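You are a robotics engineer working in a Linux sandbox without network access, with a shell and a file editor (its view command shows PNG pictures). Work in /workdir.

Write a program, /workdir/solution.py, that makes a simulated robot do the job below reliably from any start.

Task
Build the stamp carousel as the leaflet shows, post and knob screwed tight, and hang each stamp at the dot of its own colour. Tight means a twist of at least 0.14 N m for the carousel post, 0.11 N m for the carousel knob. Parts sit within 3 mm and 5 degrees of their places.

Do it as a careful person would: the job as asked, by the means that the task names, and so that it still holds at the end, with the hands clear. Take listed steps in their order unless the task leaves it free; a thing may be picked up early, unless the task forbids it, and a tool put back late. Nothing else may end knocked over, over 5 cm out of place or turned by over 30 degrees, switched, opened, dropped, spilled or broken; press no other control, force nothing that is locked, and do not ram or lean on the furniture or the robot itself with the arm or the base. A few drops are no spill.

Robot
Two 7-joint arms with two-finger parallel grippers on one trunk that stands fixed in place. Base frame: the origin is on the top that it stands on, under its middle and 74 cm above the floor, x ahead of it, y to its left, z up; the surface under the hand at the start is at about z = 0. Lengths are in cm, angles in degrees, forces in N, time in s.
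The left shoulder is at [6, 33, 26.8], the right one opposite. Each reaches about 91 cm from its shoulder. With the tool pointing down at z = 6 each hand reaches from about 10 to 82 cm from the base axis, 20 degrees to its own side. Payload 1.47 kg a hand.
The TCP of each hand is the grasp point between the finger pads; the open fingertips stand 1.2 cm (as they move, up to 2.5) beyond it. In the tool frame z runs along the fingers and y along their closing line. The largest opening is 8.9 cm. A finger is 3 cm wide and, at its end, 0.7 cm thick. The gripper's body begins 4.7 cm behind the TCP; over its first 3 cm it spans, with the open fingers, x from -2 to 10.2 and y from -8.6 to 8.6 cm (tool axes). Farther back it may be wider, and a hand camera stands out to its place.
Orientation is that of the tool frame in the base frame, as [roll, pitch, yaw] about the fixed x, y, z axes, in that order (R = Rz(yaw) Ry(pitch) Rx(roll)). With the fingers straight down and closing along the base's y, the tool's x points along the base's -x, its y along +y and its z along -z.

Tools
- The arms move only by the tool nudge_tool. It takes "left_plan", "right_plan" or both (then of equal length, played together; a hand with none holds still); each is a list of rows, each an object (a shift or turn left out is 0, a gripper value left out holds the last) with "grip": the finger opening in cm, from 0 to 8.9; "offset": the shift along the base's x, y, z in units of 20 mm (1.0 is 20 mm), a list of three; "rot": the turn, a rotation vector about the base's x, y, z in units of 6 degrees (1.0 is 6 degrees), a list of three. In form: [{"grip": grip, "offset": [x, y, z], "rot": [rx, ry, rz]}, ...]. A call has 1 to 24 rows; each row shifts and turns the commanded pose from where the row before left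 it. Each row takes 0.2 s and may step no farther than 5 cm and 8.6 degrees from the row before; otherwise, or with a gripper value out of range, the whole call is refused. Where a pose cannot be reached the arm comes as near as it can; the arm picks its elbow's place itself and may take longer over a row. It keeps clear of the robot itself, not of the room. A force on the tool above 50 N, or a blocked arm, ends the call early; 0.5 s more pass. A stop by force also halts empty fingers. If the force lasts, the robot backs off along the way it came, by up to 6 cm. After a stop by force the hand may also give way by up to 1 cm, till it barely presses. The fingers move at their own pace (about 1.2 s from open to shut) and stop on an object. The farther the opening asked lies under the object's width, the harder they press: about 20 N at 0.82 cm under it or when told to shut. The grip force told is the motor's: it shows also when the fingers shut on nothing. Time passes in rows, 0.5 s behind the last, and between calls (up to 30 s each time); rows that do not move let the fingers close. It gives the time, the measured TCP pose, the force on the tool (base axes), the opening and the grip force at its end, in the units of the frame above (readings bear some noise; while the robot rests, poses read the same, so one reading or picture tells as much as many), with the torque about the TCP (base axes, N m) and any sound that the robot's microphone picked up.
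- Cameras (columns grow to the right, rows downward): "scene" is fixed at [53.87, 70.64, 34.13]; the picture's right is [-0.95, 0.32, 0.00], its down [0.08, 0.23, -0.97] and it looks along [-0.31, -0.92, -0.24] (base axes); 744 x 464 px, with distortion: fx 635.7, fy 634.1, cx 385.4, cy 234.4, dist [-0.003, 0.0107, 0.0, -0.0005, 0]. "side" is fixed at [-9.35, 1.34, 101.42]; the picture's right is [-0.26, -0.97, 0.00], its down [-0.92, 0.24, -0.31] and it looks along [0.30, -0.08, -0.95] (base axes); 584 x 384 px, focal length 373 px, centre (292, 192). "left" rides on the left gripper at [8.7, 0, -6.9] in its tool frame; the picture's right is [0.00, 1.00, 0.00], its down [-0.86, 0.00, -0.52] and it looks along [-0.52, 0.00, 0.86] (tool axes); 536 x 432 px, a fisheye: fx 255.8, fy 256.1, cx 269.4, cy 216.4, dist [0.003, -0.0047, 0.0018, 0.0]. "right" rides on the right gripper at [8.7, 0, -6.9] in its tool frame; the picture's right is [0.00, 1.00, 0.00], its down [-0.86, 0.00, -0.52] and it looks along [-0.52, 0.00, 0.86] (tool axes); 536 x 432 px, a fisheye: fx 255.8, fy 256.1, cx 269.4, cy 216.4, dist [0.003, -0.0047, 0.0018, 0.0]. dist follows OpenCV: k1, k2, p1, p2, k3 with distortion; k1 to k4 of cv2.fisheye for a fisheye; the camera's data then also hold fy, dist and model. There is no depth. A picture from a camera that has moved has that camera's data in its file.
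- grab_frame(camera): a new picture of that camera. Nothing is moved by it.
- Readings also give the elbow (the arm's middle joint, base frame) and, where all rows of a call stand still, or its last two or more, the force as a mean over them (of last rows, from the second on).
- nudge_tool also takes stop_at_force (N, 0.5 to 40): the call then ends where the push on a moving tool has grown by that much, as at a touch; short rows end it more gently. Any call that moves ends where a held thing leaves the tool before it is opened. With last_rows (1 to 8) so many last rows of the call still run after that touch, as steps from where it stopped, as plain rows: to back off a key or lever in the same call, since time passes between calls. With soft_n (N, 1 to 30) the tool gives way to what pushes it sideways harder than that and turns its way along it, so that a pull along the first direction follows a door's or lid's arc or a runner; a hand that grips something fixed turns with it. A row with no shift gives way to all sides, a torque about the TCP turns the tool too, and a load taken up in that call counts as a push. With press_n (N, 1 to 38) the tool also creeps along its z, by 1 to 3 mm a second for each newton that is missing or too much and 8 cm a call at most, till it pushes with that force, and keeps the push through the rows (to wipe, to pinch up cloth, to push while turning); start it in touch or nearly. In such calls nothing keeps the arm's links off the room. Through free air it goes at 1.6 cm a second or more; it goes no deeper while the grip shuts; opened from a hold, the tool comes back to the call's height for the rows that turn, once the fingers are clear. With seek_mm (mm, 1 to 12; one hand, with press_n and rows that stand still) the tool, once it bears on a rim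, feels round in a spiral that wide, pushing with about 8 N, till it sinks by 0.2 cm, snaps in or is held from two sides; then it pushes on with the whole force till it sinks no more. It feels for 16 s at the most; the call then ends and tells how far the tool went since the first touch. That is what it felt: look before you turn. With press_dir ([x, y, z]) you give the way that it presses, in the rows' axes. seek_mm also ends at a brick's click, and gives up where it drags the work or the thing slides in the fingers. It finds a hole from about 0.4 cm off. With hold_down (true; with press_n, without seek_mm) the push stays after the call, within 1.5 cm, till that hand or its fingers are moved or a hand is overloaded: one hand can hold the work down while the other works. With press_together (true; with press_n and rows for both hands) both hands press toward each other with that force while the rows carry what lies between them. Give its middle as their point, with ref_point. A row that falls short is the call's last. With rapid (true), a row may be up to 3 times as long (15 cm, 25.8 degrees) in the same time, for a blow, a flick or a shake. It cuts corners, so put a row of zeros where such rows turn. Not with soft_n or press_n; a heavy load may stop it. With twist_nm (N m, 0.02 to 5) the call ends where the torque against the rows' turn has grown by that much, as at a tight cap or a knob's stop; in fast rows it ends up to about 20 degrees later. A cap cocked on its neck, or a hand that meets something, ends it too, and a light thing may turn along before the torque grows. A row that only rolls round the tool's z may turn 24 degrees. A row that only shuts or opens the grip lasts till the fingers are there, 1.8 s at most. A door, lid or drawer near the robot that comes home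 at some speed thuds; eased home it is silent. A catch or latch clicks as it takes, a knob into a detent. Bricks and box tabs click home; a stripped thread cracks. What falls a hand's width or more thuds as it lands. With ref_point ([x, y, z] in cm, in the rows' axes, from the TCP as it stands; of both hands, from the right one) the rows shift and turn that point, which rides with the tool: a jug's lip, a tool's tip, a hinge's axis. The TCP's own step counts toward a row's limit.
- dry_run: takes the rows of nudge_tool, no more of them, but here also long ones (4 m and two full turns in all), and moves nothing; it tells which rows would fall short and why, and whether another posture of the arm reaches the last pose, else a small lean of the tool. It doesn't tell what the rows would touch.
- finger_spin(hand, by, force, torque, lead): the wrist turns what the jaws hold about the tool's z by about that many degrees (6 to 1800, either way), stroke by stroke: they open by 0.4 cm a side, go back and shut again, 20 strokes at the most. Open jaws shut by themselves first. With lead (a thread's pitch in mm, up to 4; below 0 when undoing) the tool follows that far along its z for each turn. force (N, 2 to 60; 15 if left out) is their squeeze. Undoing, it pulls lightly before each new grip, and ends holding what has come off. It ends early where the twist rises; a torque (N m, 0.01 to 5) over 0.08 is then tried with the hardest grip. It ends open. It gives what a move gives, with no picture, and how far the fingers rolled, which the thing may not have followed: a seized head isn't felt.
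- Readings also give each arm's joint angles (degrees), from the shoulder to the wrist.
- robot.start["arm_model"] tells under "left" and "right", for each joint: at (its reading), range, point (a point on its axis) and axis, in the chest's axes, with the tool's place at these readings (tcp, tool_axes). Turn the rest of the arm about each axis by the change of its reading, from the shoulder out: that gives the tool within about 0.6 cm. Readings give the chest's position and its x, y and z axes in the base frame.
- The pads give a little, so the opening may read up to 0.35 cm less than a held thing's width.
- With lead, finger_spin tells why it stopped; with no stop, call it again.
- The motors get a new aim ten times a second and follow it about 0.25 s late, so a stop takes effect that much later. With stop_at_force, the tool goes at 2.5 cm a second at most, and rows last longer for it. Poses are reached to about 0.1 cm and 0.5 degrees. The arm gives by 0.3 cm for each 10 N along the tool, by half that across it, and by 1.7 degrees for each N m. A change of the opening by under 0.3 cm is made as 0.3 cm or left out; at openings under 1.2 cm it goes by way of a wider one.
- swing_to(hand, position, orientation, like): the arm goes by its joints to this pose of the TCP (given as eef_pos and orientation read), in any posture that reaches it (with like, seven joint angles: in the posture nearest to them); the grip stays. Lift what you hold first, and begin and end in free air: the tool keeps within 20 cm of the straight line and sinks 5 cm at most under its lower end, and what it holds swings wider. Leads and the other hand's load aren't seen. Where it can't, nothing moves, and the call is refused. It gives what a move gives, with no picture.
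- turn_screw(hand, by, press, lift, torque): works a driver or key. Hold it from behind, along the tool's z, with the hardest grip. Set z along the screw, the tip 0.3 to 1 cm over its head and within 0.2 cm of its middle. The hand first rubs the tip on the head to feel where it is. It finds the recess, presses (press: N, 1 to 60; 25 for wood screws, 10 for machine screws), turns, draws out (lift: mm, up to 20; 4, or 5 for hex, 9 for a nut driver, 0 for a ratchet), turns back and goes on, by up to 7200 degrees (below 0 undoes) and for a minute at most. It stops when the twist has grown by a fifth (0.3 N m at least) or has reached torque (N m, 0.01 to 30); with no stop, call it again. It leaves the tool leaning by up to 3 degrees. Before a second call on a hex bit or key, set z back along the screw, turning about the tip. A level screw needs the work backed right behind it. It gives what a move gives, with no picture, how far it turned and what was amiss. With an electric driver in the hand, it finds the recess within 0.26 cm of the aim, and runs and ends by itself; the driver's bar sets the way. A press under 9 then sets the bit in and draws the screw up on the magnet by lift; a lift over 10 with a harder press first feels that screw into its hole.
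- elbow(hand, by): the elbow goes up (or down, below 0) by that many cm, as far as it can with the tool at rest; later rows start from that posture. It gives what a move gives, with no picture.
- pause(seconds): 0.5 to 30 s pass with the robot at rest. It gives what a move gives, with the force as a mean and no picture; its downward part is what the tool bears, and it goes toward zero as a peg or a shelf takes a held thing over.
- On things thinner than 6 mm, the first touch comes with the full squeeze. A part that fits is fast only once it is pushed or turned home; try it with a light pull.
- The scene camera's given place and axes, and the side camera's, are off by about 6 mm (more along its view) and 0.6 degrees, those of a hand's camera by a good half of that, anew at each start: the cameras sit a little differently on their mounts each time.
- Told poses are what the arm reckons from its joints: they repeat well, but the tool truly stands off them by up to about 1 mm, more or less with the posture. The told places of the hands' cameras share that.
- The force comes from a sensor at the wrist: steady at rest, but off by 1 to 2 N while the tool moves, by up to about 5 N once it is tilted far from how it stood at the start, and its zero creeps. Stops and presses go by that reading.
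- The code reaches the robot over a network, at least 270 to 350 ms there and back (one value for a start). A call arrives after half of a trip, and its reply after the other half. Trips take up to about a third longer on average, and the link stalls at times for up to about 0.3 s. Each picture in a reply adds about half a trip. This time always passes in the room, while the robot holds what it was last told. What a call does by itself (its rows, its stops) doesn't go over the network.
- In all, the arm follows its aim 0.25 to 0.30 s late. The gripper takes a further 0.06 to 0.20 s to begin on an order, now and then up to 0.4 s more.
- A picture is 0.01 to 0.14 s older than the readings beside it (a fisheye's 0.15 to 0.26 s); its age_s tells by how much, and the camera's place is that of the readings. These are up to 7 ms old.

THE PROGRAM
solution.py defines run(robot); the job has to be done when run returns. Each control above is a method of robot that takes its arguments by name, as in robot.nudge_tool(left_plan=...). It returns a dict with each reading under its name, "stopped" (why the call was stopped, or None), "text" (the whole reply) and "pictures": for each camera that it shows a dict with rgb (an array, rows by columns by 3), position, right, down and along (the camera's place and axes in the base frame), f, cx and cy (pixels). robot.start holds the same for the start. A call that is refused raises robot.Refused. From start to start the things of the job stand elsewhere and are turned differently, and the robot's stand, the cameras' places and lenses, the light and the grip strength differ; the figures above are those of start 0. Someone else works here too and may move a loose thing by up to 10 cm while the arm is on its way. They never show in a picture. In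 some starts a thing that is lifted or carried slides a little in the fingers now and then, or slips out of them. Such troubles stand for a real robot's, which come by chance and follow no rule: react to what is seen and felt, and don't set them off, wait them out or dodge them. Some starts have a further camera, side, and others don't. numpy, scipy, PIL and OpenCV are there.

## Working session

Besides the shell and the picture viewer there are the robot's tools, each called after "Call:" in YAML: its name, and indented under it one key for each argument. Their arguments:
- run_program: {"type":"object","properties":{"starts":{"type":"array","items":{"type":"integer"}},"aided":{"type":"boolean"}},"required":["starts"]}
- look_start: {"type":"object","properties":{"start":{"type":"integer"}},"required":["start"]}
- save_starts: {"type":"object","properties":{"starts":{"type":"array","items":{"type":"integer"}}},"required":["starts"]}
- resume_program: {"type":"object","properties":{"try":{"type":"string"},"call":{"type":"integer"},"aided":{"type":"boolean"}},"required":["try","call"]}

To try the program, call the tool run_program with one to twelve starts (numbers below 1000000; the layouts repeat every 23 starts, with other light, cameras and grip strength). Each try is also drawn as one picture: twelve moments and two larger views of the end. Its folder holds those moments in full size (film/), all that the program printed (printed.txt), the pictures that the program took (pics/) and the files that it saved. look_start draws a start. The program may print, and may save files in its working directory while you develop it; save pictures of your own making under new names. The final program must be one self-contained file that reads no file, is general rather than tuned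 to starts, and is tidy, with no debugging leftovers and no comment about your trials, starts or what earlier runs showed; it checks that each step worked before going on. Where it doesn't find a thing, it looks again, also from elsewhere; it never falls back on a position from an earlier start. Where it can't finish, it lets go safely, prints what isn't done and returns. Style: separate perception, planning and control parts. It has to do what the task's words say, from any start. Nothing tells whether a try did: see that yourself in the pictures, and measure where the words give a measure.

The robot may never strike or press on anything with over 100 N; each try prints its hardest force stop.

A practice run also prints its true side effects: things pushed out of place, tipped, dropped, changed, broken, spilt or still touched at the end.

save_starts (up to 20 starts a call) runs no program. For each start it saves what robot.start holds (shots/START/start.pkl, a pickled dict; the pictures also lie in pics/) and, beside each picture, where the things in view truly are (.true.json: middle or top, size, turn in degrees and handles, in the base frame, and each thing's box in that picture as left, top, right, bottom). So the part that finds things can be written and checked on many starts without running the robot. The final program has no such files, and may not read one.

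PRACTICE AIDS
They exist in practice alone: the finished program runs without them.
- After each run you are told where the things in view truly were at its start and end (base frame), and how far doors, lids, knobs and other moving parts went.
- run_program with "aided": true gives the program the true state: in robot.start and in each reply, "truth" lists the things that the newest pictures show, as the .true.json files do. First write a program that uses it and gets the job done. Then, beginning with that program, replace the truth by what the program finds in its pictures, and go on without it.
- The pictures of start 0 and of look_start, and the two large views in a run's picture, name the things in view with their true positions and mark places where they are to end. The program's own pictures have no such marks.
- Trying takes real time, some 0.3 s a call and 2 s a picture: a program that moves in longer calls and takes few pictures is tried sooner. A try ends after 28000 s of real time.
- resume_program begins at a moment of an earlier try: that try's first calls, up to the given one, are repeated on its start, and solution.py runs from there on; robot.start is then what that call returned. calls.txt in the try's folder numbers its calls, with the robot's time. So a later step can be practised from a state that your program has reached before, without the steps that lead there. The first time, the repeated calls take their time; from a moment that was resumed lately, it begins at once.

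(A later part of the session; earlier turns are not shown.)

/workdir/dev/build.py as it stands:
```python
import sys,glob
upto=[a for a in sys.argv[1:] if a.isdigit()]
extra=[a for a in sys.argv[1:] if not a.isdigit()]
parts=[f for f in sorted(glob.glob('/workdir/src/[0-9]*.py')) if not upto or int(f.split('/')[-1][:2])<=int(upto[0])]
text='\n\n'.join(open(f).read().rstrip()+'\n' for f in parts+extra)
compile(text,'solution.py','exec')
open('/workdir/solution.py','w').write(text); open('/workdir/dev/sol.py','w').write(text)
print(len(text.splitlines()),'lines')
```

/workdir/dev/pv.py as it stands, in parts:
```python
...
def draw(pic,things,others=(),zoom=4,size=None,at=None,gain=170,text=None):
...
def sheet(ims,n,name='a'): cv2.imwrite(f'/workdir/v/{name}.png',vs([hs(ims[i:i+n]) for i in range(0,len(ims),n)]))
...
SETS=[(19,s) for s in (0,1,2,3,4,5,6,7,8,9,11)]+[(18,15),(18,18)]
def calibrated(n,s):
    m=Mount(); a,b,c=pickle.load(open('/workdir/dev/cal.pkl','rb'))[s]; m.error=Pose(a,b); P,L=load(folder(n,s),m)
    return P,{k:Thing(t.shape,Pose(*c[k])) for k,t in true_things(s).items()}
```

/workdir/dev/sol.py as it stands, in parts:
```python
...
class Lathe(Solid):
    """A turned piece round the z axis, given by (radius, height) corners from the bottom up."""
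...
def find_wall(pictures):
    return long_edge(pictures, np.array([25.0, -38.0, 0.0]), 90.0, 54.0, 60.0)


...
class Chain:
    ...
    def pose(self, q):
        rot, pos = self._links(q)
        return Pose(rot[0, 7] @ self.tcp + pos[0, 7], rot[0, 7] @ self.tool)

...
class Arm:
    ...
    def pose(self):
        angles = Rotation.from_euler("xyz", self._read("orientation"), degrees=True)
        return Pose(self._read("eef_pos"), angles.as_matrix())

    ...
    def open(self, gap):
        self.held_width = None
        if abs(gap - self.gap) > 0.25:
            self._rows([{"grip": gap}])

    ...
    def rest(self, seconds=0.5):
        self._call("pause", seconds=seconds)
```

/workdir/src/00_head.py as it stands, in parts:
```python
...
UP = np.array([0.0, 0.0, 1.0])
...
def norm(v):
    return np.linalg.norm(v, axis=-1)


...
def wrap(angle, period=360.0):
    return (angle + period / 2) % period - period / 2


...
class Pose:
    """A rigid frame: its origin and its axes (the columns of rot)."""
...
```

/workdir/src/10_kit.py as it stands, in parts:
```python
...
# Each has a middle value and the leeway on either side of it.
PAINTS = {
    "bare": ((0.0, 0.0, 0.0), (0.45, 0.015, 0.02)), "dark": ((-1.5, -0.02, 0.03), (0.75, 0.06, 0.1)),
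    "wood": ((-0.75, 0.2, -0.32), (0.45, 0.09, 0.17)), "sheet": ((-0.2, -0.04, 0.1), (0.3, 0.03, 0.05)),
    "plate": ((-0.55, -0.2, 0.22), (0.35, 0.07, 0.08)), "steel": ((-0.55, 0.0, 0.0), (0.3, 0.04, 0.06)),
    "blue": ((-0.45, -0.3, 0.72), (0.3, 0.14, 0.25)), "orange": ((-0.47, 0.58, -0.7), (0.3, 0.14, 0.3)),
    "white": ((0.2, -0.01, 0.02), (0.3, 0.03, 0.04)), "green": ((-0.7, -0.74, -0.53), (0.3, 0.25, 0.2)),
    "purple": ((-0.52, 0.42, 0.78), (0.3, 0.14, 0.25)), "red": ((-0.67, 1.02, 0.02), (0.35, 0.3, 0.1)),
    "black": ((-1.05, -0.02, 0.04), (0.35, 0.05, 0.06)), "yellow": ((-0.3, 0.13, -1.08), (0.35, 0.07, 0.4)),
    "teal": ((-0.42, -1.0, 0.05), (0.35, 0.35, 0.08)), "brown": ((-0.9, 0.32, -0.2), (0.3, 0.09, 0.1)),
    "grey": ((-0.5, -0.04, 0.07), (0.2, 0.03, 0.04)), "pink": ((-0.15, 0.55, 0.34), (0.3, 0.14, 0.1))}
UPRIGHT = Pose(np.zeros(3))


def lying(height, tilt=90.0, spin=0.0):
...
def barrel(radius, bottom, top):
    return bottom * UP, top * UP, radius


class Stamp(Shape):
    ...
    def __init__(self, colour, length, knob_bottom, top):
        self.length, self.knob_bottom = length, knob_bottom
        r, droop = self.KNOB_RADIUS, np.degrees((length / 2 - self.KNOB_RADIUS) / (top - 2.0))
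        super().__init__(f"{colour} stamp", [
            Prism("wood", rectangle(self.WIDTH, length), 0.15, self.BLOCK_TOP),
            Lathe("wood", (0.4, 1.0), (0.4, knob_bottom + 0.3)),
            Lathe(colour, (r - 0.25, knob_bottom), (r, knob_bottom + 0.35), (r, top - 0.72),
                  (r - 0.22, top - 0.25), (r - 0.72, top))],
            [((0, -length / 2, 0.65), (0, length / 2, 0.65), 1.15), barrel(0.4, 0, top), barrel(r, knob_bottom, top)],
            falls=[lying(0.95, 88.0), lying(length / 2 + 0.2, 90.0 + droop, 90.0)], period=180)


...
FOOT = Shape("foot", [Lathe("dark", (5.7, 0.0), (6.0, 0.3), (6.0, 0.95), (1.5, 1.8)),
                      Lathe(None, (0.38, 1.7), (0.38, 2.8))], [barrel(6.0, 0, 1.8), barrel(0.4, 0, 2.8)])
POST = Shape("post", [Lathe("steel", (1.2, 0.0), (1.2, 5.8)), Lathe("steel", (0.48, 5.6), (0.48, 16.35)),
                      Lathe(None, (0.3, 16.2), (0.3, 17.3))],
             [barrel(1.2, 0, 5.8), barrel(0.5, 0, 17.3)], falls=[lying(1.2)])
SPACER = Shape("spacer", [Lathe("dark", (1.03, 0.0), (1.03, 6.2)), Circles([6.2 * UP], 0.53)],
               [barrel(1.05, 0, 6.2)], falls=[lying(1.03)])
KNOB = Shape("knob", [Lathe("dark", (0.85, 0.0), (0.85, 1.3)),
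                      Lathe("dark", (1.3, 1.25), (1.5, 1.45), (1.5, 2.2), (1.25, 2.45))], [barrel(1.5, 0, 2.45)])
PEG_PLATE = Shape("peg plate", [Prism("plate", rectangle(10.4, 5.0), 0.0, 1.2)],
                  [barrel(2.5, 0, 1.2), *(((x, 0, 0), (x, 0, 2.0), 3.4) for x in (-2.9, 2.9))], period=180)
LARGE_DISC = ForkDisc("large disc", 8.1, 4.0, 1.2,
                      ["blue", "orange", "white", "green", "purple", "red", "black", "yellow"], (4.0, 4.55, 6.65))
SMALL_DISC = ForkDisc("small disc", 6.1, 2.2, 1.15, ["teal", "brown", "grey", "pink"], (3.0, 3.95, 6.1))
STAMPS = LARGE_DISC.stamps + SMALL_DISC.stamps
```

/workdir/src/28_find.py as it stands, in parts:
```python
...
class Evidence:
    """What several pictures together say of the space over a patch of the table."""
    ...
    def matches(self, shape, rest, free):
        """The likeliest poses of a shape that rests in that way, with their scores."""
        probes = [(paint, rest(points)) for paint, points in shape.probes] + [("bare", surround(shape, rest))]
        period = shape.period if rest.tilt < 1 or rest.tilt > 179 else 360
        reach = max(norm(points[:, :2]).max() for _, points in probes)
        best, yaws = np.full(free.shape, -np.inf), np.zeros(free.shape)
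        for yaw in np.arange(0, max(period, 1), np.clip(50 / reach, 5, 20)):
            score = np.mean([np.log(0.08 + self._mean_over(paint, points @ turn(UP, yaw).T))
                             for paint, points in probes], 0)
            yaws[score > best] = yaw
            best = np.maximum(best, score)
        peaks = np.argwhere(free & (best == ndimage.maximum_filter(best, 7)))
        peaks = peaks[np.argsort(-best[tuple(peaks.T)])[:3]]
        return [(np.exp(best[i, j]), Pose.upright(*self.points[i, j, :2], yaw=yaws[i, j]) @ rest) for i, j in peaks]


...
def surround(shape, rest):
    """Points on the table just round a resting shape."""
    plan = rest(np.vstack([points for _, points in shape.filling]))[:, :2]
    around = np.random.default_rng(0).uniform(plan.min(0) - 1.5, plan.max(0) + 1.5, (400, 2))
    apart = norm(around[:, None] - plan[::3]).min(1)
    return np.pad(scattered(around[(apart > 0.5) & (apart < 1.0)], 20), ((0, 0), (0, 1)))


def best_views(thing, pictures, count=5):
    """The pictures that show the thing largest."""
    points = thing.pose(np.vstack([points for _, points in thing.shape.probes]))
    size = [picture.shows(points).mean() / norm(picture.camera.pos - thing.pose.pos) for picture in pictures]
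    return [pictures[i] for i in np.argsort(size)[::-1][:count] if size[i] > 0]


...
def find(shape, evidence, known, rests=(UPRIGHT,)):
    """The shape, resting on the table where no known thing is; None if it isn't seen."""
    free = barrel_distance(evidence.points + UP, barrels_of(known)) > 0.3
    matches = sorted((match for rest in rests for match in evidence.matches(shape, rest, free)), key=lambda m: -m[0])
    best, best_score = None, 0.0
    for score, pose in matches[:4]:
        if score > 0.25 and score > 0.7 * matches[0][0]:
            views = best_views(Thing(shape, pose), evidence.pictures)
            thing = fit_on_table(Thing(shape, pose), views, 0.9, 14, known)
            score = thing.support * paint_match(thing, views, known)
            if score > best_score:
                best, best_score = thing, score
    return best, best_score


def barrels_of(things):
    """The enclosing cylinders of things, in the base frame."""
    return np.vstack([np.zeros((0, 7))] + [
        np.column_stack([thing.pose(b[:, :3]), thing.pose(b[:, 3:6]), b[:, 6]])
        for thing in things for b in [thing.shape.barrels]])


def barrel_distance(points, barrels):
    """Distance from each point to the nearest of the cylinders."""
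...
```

View /workdir/v/a.png

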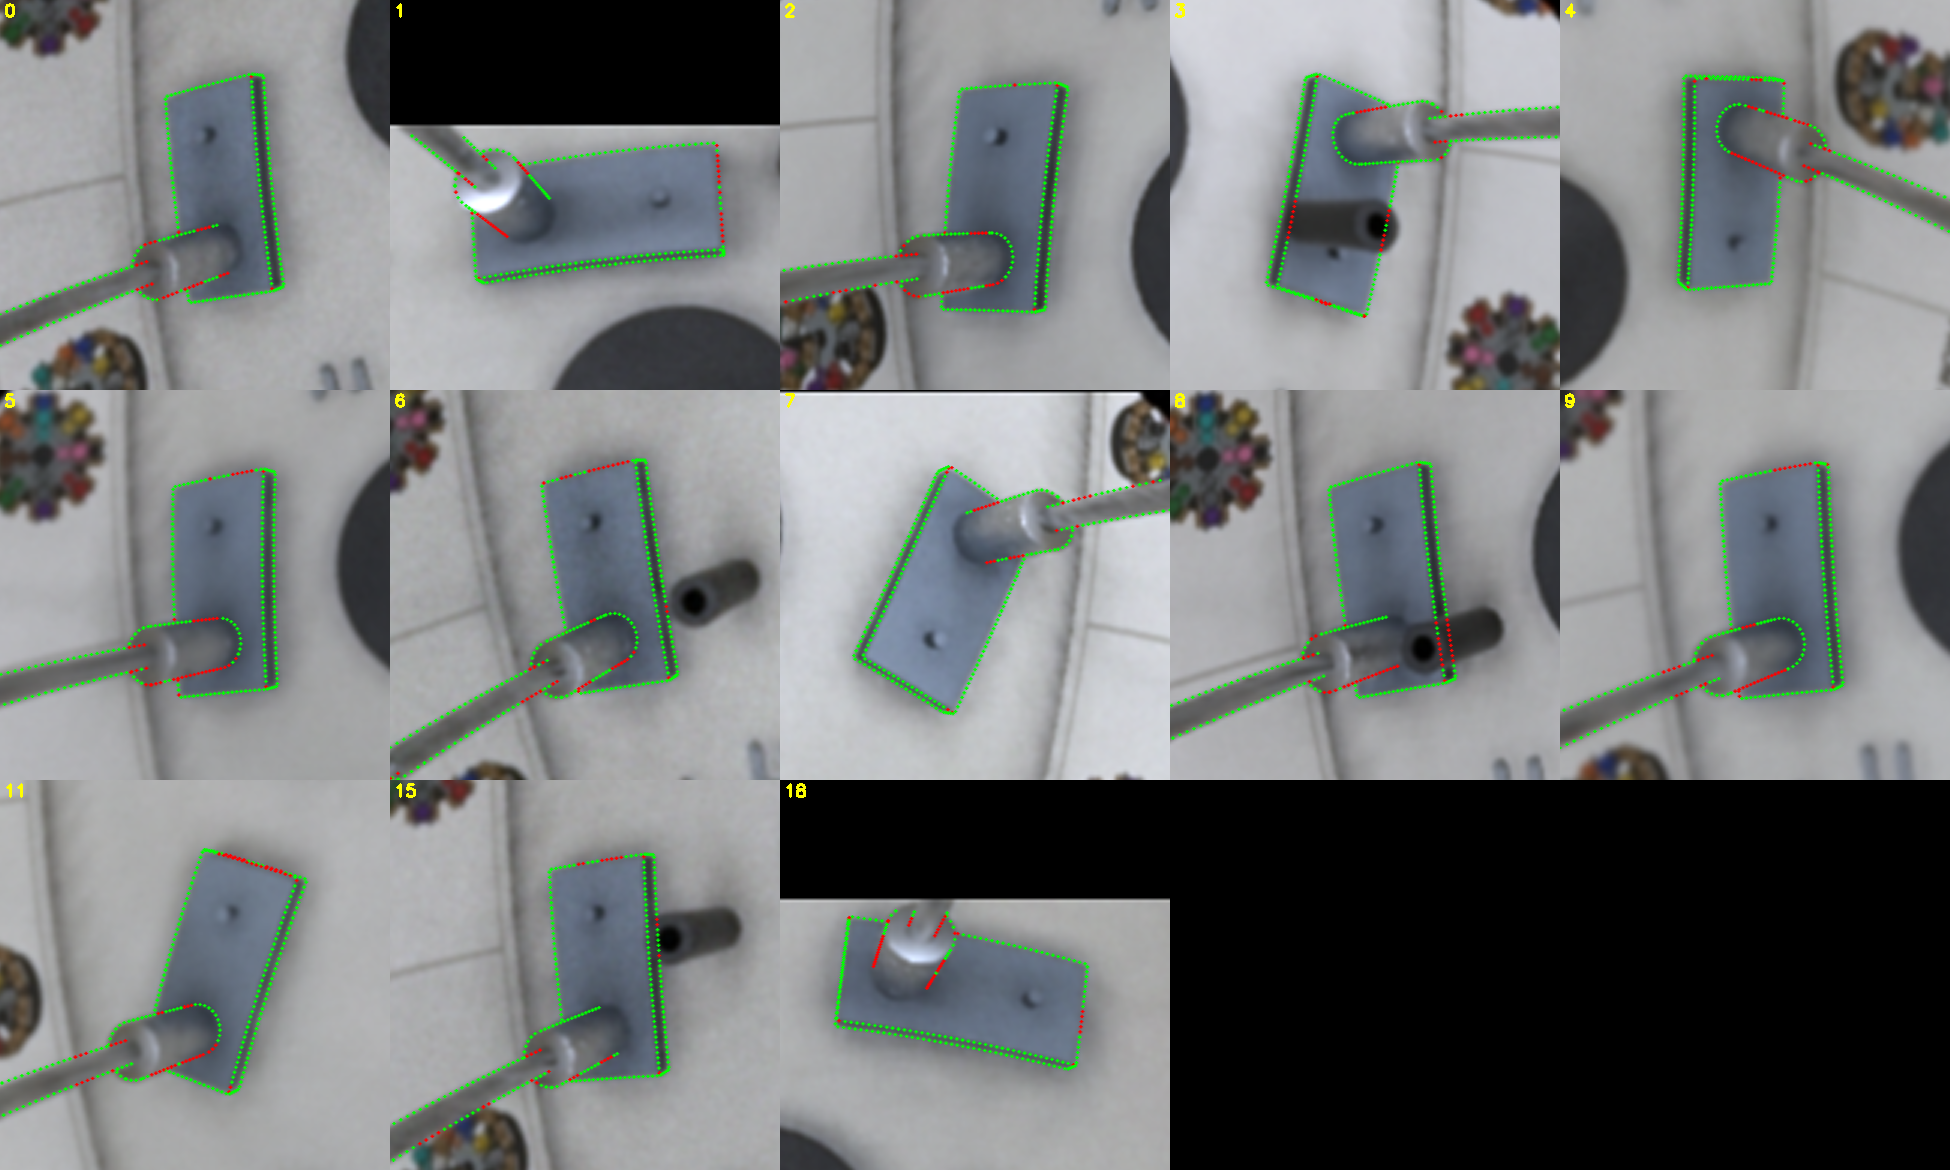

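```bash
cd /workdir && python3 - <<'EOF'
p='/workdir/src/10_kit.py'; s=open(p).read()
i=s.index('PAINTS = {'); j=s.index('UPRIGHT =')
s=s[:i]+'''PAINTS = {
    "bare": ((0.0, 0.0, 0.0), (0.45, 0.015, 0.02)), "dark": ((-1.55, -0.02, 0.02), (0.8, 0.06, 0.1)),
    "wood": ((-0.72, 0.19, -0.3), (0.45, 0.1, 0.2)), "sheet": ((-0.3, -0.04, 0.09), (0.35, 0.03, 0.05)),
    "plate": ((-0.4, -0.1, 0.14), (0.35, 0.03, 0.04)), "steel": ((-0.52, -0.02, 0.02), (0.24, 0.05, 0.07)),
    "blue": ((-0.65, -0.37, 0.78), (0.35, 0.16, 0.25)), "orange": ((-0.6, 0.6, -0.87), (0.35, 0.12, 0.38)),
    "white": ((0.1, -0.01, 0.02), (0.35, 0.03, 0.04)), "green": ((-0.88, -0.82, -0.62), (0.35, 0.3, 0.22)),
    "purple": ((-0.65, 0.48, 0.85), (0.35, 0.17, 0.25)), "red": ((-0.77, 1.05, -0.02), (0.4, 0.35, 0.14)),
    "black": ((-1.2, 0.0, -0.01), (0.5, 0.06, 0.11)), "yellow": ((-0.43, 0.13, -1.22), (0.42, 0.07, 0.55)),
    "teal": ((-0.6, -1.08, 0.04), (0.35, 0.42, 0.08)), "brown": ((-1.05, 0.34, -0.3), (0.28, 0.08, 0.16)),
    "grey": ((-0.58, -0.035, 0.05), (0.22, 0.025, 0.045)), "pink": ((-0.23, 0.56, 0.33), (0.3, 0.13, 0.1))}
'''+s[j:]
s=s.replace('Lathe("wood", (0.4, 1.0)','Lathe(None, (0.4, 1.0)')
s=s.replace('''UPRIGHT = Pose(np.zeros(3))
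''','''UPRIGHT = Pose(np.zeros(3))
ON_PLATE = Pose(1.2 * UP)
''')
open(p,'w').write(s)
p='/workdir/src/28_find.py'; s=open(p).read()
s=s.replace('''        probes = [(paint, rest(points)) for paint, points in shape.probes] + [("bare", surround(shape, rest))]
''','''        probes = [(paint, rest(points)) for paint, points in shape.probes]
        probes += [] if rest is ON_PLATE else [("bare", surround(shape, rest))]
''')
s=s.replace("free = barrel_distance(evidence.points + UP, barrels_of(known)) > 0.3","free = barrel_distance(evidence.points + 1.5 * UP, barrels_of(known)) > 0.1")
open(p,'w').write(s)
p='/workdir/src/10_kit.py'; s=open(p).read()
s=s.replace("[barrel(2.5, 0, 1.2), *(((x, 0, 0), (x, 0, 2.0), 3.4) for x in (-2.9, 2.9))], period=180)","[((x, 0, 0), (x, 0, 1.2), 3.1) for x in (-3.4, 0, 3.4)], period=180)")
open(p,'w').write(s)
EOF
python3 dev/build.py && cat > dev/t_find.py <<'EOF'
from pv import *
ims=[]
for n,s in SETS[int(sys.argv[1]):int(sys.argv[2])]:
    P,T=calibrated(n,s); TT={t.shape.name:t for t in T.values()}; t0=time.time(); w=find_wall(P)
    E=Evidence(P,(-2,w.point[1]-2),(58,w.point[1]+84)); known=[]; out=[]
    for sh in [FOOT,PEG_PLATE,POST,LARGE_DISC,SMALL_DISC,*STAMPS,SPACER,KNOB]:
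        if sh is POST:
            c=known[-1].pose.pos[:2]; E2=Evidence(P,c-7,c+7); t,sc=find(sh,E2,known,(ON_PLATE,))
        else: t,sc=find(sh,E,known)
        if sc<.35 and sh in(SPACER,KNOB): out.append('(%.2f)'%sc); t,sc=find(sh,E2,known,(ON_PLATE,))
        if t is None: out.append(sh.name+' NONE'); continue
        known.append(t); e=''
        if sh.name in TT:
            d=norm(t.pose.pos-TT[sh.name].pose.pos); a=wrap(t.pose.yaw-TT[sh.name].pose.yaw,sh.period) if sh.period else 0
            if d>.15 or abs(a)>2: e='!!%.1f,%.0f'%(d,a)
        out.append('%s %.0f/%.0f%s'%(sh.name[:3],100*t.support,100*sc/t.support,e))
        if sh in(KNOB,): ims.append(draw(best_views(t,P)[0],[t],size=60,zoom=3,text=s))
    print(s,'%.0fs'%(time.time()-t0),' '.join(out))
sheet(ims,7)
EOF
(python3 dev/t_find.py 0 7 > /tmp/a.txt &  python3 dev/t_find.py 7 13 > /tmp/b.txt; wait); sleep 12; cat /tmp/a.txt /tmp/b.txt
```

```text
1231 lines
0 11s foo 89/108 peg 74/98 pos 69/102 lar 70/103 sma 75/94 blu 67/91 ora 69/89 whi 63/105 gre 71/97 pur 66/89 red 72/100 bla 73/96 yel 75/101 tea 67/87 bro 68/94 gre 31/92!!0.4,-22 pin 70/92 spa 83/105 kno 96/108
1 12s foo 94/108 peg 76/98 pos 67/94 lar 67/101 sma 74/96 blu 65/79 ora 69/93 whi 55/105 gre 69/72 pur 75/102 red 71/97 bla 69/97 yel 71/99 tea 67/90 bro 67/101 gre 74/100 pin 40/74!!0.0,-60 spa 86/105 kno 96/108
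2 13s foo 7/57!!7.8,0 peg 80/97 pos 65/96 lar 71/103 sma 75/92 blu 66/70 ora 74/99 whi 59/104 gre 70/87 pur 84/107 red 74/98 bla 77/94 yel 78/94 tea 72/74 bro 78/97 gre 79/93 pin 67/93 spa 95/104 (0.26) kno 48/45
3 13s foo 8/41!!8.9,0 peg 71/73 pos 69/99 lar 72/104 sma 73/99 blu 62/80 ora 63/96 whi 63/104 gre 70/95 pur 65/91 red 72/99 bla 69/94 yel 68/105 tea 71/75 bro 67/99 gre 68/103 pin 69/92 (0.07) spa 71/108 (0.16) knob NONE
4 12s foo 13/80!!1.1,0 peg 71/96 pos 64/104 lar 63/102 sma 69/99 blu 63/89 ora 66/106 whi 56/98 gre 60/93 pur 65/103 red 71/99 bla 65/98 yel 66/105 tea 66/91 bro 59/105 gre 67/84 pin 67/89 spa 85/100 kno 95/108
5 12s foo 11/78!!1.3,0 peg 76/97 pos 66/101 lar 67/104 sma 70/99 blu 60/81 ora 68/94 whi 60/103 gre 67/86 pur 69/93 red 72/102 bla 67/102 yel 70/93 tea 66/87 bro 67/102 gre 69/96 pin 63/90 spa 78/108 kno 90/107
6 10s foo 11/79!!1.5,0 peg 79/96 pos 68/92 lar 66/97 sma 67/95 blu 68/86 ora 74/103 whi 58/107 gre 63/93 pur 75/104 red 69/97 bla 67/94 yel 76/106 tea 68/75 bro 44/101!!0.1,65 gre 71/93 pin 44/85!!0.0,-57 spa 90/103 kno 94/107
7 12s foo 12/52!!7.5,0 peg 77/93 pos 70/96 lar 71/103 sma 75/94 blu 67/79 ora 78/107 whi 67/105 gre 72/91 pur 68/88 red 76/94 bla 72/99 yel 76/106 tea 72/93 bro 72/99 gre 77/96 pin 66/86 spa 94/102 kno 95/108
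8 11s foo 12/79!!1.1,0 peg 70/89 pos 68/97 lar 70/103 sma 76/94 blu 69/84 ora 74/97 whi 59/101 gre 70/89 pur 69/90 red 79/100 bla 74/98 yel 48/101!!0.1,44 tea 72/77 bro 73/104 gre 70/100 pin 68/98 spa 87/104 kno 98/108
9 12s foo 11/84!!1.3,0 peg 74/93 pos 63/97 lar 61/102 sma 63/100 blu 57/77 ora 66/96 whi 51/89 gre 63/85 pur 69/106 red 65/105 bla 69/102 yel 67/102 tea 58/75 bro 68/101 gre 64/101 pin 71/100!!0.0,2 spa 82/104 kno 91/104
11 12s foo 89/108 peg 73/95 pos 65/93 lar 67/104 sma 73/97 blu 61/93 ora 61/101 whi 57/101 gre 69/95 pur 73/103 red 71/104 bla 77/104 yel 69/102 tea 68/76 bro 71/107 gre 68/89 pin 47/90!!0.0,-14 spa 91/102 kno 95/108
15 13s foo 13/44!!8.6,0 peg 75/91 pos 68/102 lar 67/102 sma 73/95 blu 68/84 ora 71/105 whi 58/103 gre 67/92 pur 71/102 red 73/102 bla 67/94 yel 74/103 tea 72/85 bro 74/108 gre 72/92 pin 70/103 (0.22) spa 33/32!!14.3,0 kno 98/108
18 13s foo 9/43!!5.2,0 peg 75/99 pos 64/95 lar 68/104 sma 77/78 blu 73/92 ora 64/92 whi 64/99 gre 68/83 pur 70/103 red 80/104 bla 70/95 yel 77/107 tea 69/79 bro 77/94 gre 77/98 pin 81/105 spa 94/101 kno 98/106
```

```bash
cd /workdir && ls -la . src dev runs && wc -l src/*
```

```text
.:
total 104
drwxr-xr-x  9 agent agent  4096 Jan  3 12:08 .
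drwxr-xr-x 22 root  root   4096 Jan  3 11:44 ..
drwxr-xr-x  2 agent agent  4096 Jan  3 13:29 dev
drwxr-xr-x  2 agent agent  4096 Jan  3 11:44 pics
drwxr-xr-x 30 agent agent  4096 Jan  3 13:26 runs
drwxr-xr-x 25 agent agent  4096 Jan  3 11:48 shots
-rw-r--r--  1 agent agent 58569 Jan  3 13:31 solution.py
drwxr-xr-x  2 agent agent  4096 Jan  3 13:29 src
drwxr-xr-x  3 agent agent  4096 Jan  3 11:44 start0
drwxr-xr-x  2 agent agent  4096 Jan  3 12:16 v

dev:
total 232
drwxr-xr-x 2 agent agent  4096 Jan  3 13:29 .
drwxr-xr-x 9 agent agent  4096 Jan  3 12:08 ..
-rw-r--r-- 1 agent agent  1435 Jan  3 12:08 am.py
-rw-r--r-- 1 agent agent   462 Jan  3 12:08 build.py
-rw-r--r-- 1 agent agent 36907 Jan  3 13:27 cal.pkl
-rw-r--r-- 1 agent agent   373 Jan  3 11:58 cal0.pkl
-rw-r--r-- 1 agent agent  2105 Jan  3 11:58 cal1.py
-rw-r--r-- 1 agent agent  3505 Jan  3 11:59 cam.py
-rw-r--r-- 1 agent agent  1934 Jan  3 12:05 carve.py
-rw-r--r-- 1 agent agent  1552 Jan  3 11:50 ctl.py
-rw-r--r-- 1 agent agent  1527 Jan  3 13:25 e.py
-rw-r--r-- 1 agent agent  6262 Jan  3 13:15 exp1.py
-rw-r--r-- 1 agent agent  1447 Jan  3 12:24 feas.py
-rw-r--r-- 1 agent agent  1444 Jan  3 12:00 kin.py
-rw-r--r-- 1 agent agent   534 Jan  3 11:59 kin0.py
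-rw-r--r-- 1 agent agent   704 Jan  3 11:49 map.py
-rw-r--r-- 1 agent agent   699 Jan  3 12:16 mont.py
-rw-r--r-- 1 agent agent  1960 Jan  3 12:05 ovl.py
-rw-r--r-- 1 agent agent  3150 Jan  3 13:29 pv.py
-rw-r--r-- 1 agent agent  1160 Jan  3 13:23 rec.py
-rw-r--r-- 1 agent agent   487 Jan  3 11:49 sheet.py
-rw-r--r-- 1 agent agent   510 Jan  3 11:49 sheet2.py
-rw-r--r-- 1 agent agent 58569 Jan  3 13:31 sol.py
-rw-r--r-- 1 agent agent   648 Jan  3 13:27 t_cal.py
-rw-r--r-- 1 agent agent  1216 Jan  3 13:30 t_col.py
-rw-r--r-- 1 agent agent  1115 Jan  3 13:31 t_find.py
-rw-r--r-- 1 agent agent  1453 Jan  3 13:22 t_wall.py
-rw-r--r-- 1 agent agent 27772 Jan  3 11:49 truths.txt

runs:
total 120
drwxr-xr-x 30 agent agent 4096 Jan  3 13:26 .
drwxr-xr-x  9 agent agent 4096 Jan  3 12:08 ..
drwxr-xr-x  4 agent agent 4096 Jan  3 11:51 003_start0
drwxr-xr-x  4 agent agent 4096 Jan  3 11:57 004_start0
drwxr-xr-x  4 agent agent 4096 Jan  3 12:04 005_start0
drwxr-xr-x  4 agent agent 4096 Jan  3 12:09 006_start0
drwxr-xr-x  4 agent agent 4096 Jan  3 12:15 007_start0
drwxr-xr-x  4 agent agent 4096 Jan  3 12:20 008_start0
drwxr-xr-x  3 agent agent 4096 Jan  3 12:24 009_start0
drwxr-xr-x  4 agent agent 4096 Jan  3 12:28 010_start0
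drwxr-xr-x  4 agent agent 4096 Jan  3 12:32 011_start0
drwxr-xr-x  4 agent agent 4096 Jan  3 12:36 012_start0
drwxr-xr-x  4 agent agent 4096 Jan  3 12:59 013_start0
drwxr-xr-x  4 agent agent 4096 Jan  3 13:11 014_start0
drwxr-xr-x  3 agent agent 4096 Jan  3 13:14 015_start0
drwxr-xr-x  4 agent agent 4096 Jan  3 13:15 016_start0
drwxr-xr-x  4 agent agent 4096 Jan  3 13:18 017_start0
drwxr-xr-x  4 agent agent 4096 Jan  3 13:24 018_start15
drwxr-xr-x  4 agent agent 4096 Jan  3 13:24 018_start18
drwxr-xr-x  4 agent agent 4096 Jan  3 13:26 019_start0
drwxr-xr-x  4 agent agent 4096 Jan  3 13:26 019_start1
drwxr-xr-x  4 agent agent 4096 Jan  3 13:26 019_start11
drwxr-xr-x  4 agent agent 4096 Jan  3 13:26 019_start2
drwxr-xr-x  4 agent agent 4096 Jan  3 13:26 019_start3
drwxr-xr-x  4 agent agent 4096 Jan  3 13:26 019_start4
drwxr-xr-x  4 agent agent 4096 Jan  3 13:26 019_start5
drwxr-xr-x  4 agent agent 4096 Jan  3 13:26 019_start6
drwxr-xr-x  4 agent agent 4096 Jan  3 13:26 019_start7
drwxr-xr-x  4 agent agent 4096 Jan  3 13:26 019_start8
drwxr-xr-x  4 agent agent 4096 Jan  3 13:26 019_start9

src:
total 92
drwxr-xr-x 2 agent agent 4096 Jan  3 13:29 .
drwxr-xr-x 9 agent agent 4096 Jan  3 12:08 ..
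-rw-r--r-- 1 agent agent 2769 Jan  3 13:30 00_head.py
-rw-r--r-- 1 agent agent 6021 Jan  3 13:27 08_solids.py
-rw-r--r-- 1 agent agent 7072 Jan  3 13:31 10_kit.py
-rw-r--r-- 1 agent agent 3070 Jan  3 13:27 12_robot.py
-rw-r--r-- 1 agent agent 4236 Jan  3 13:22 20_camera.py
-rw-r--r-- 1 agent agent 3113 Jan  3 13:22 22_room.py
-rw-r--r-- 1 agent agent 5254 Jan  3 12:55 24_fit.py
-rw-r--r-- 1 agent agent 1466 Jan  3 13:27 26_calib.py
-rw-r--r-- 1 agent agent 6768 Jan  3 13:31 28_find.py
-rw-r--r-- 1 agent agent 4357 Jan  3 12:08 50_kin.py
-rw-r--r-- 1 agent agent 9544 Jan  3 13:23 52_world.py
-rw-r--r-- 1 agent agent 4877 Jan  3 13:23 60_arm.py
  102 src/00_head.py
  124 src/08_solids.py
  125 src/10_kit.py
   59 src/12_robot.py
   83 src/20_camera.py
   69 src/22_room.py
  101 src/24_fit.py
   23 src/26_calib.py
  133 src/28_find.py
   82 src/50_kin.py
  192 src/52_world.py
  116 src/60_arm.py
 1209 total
```

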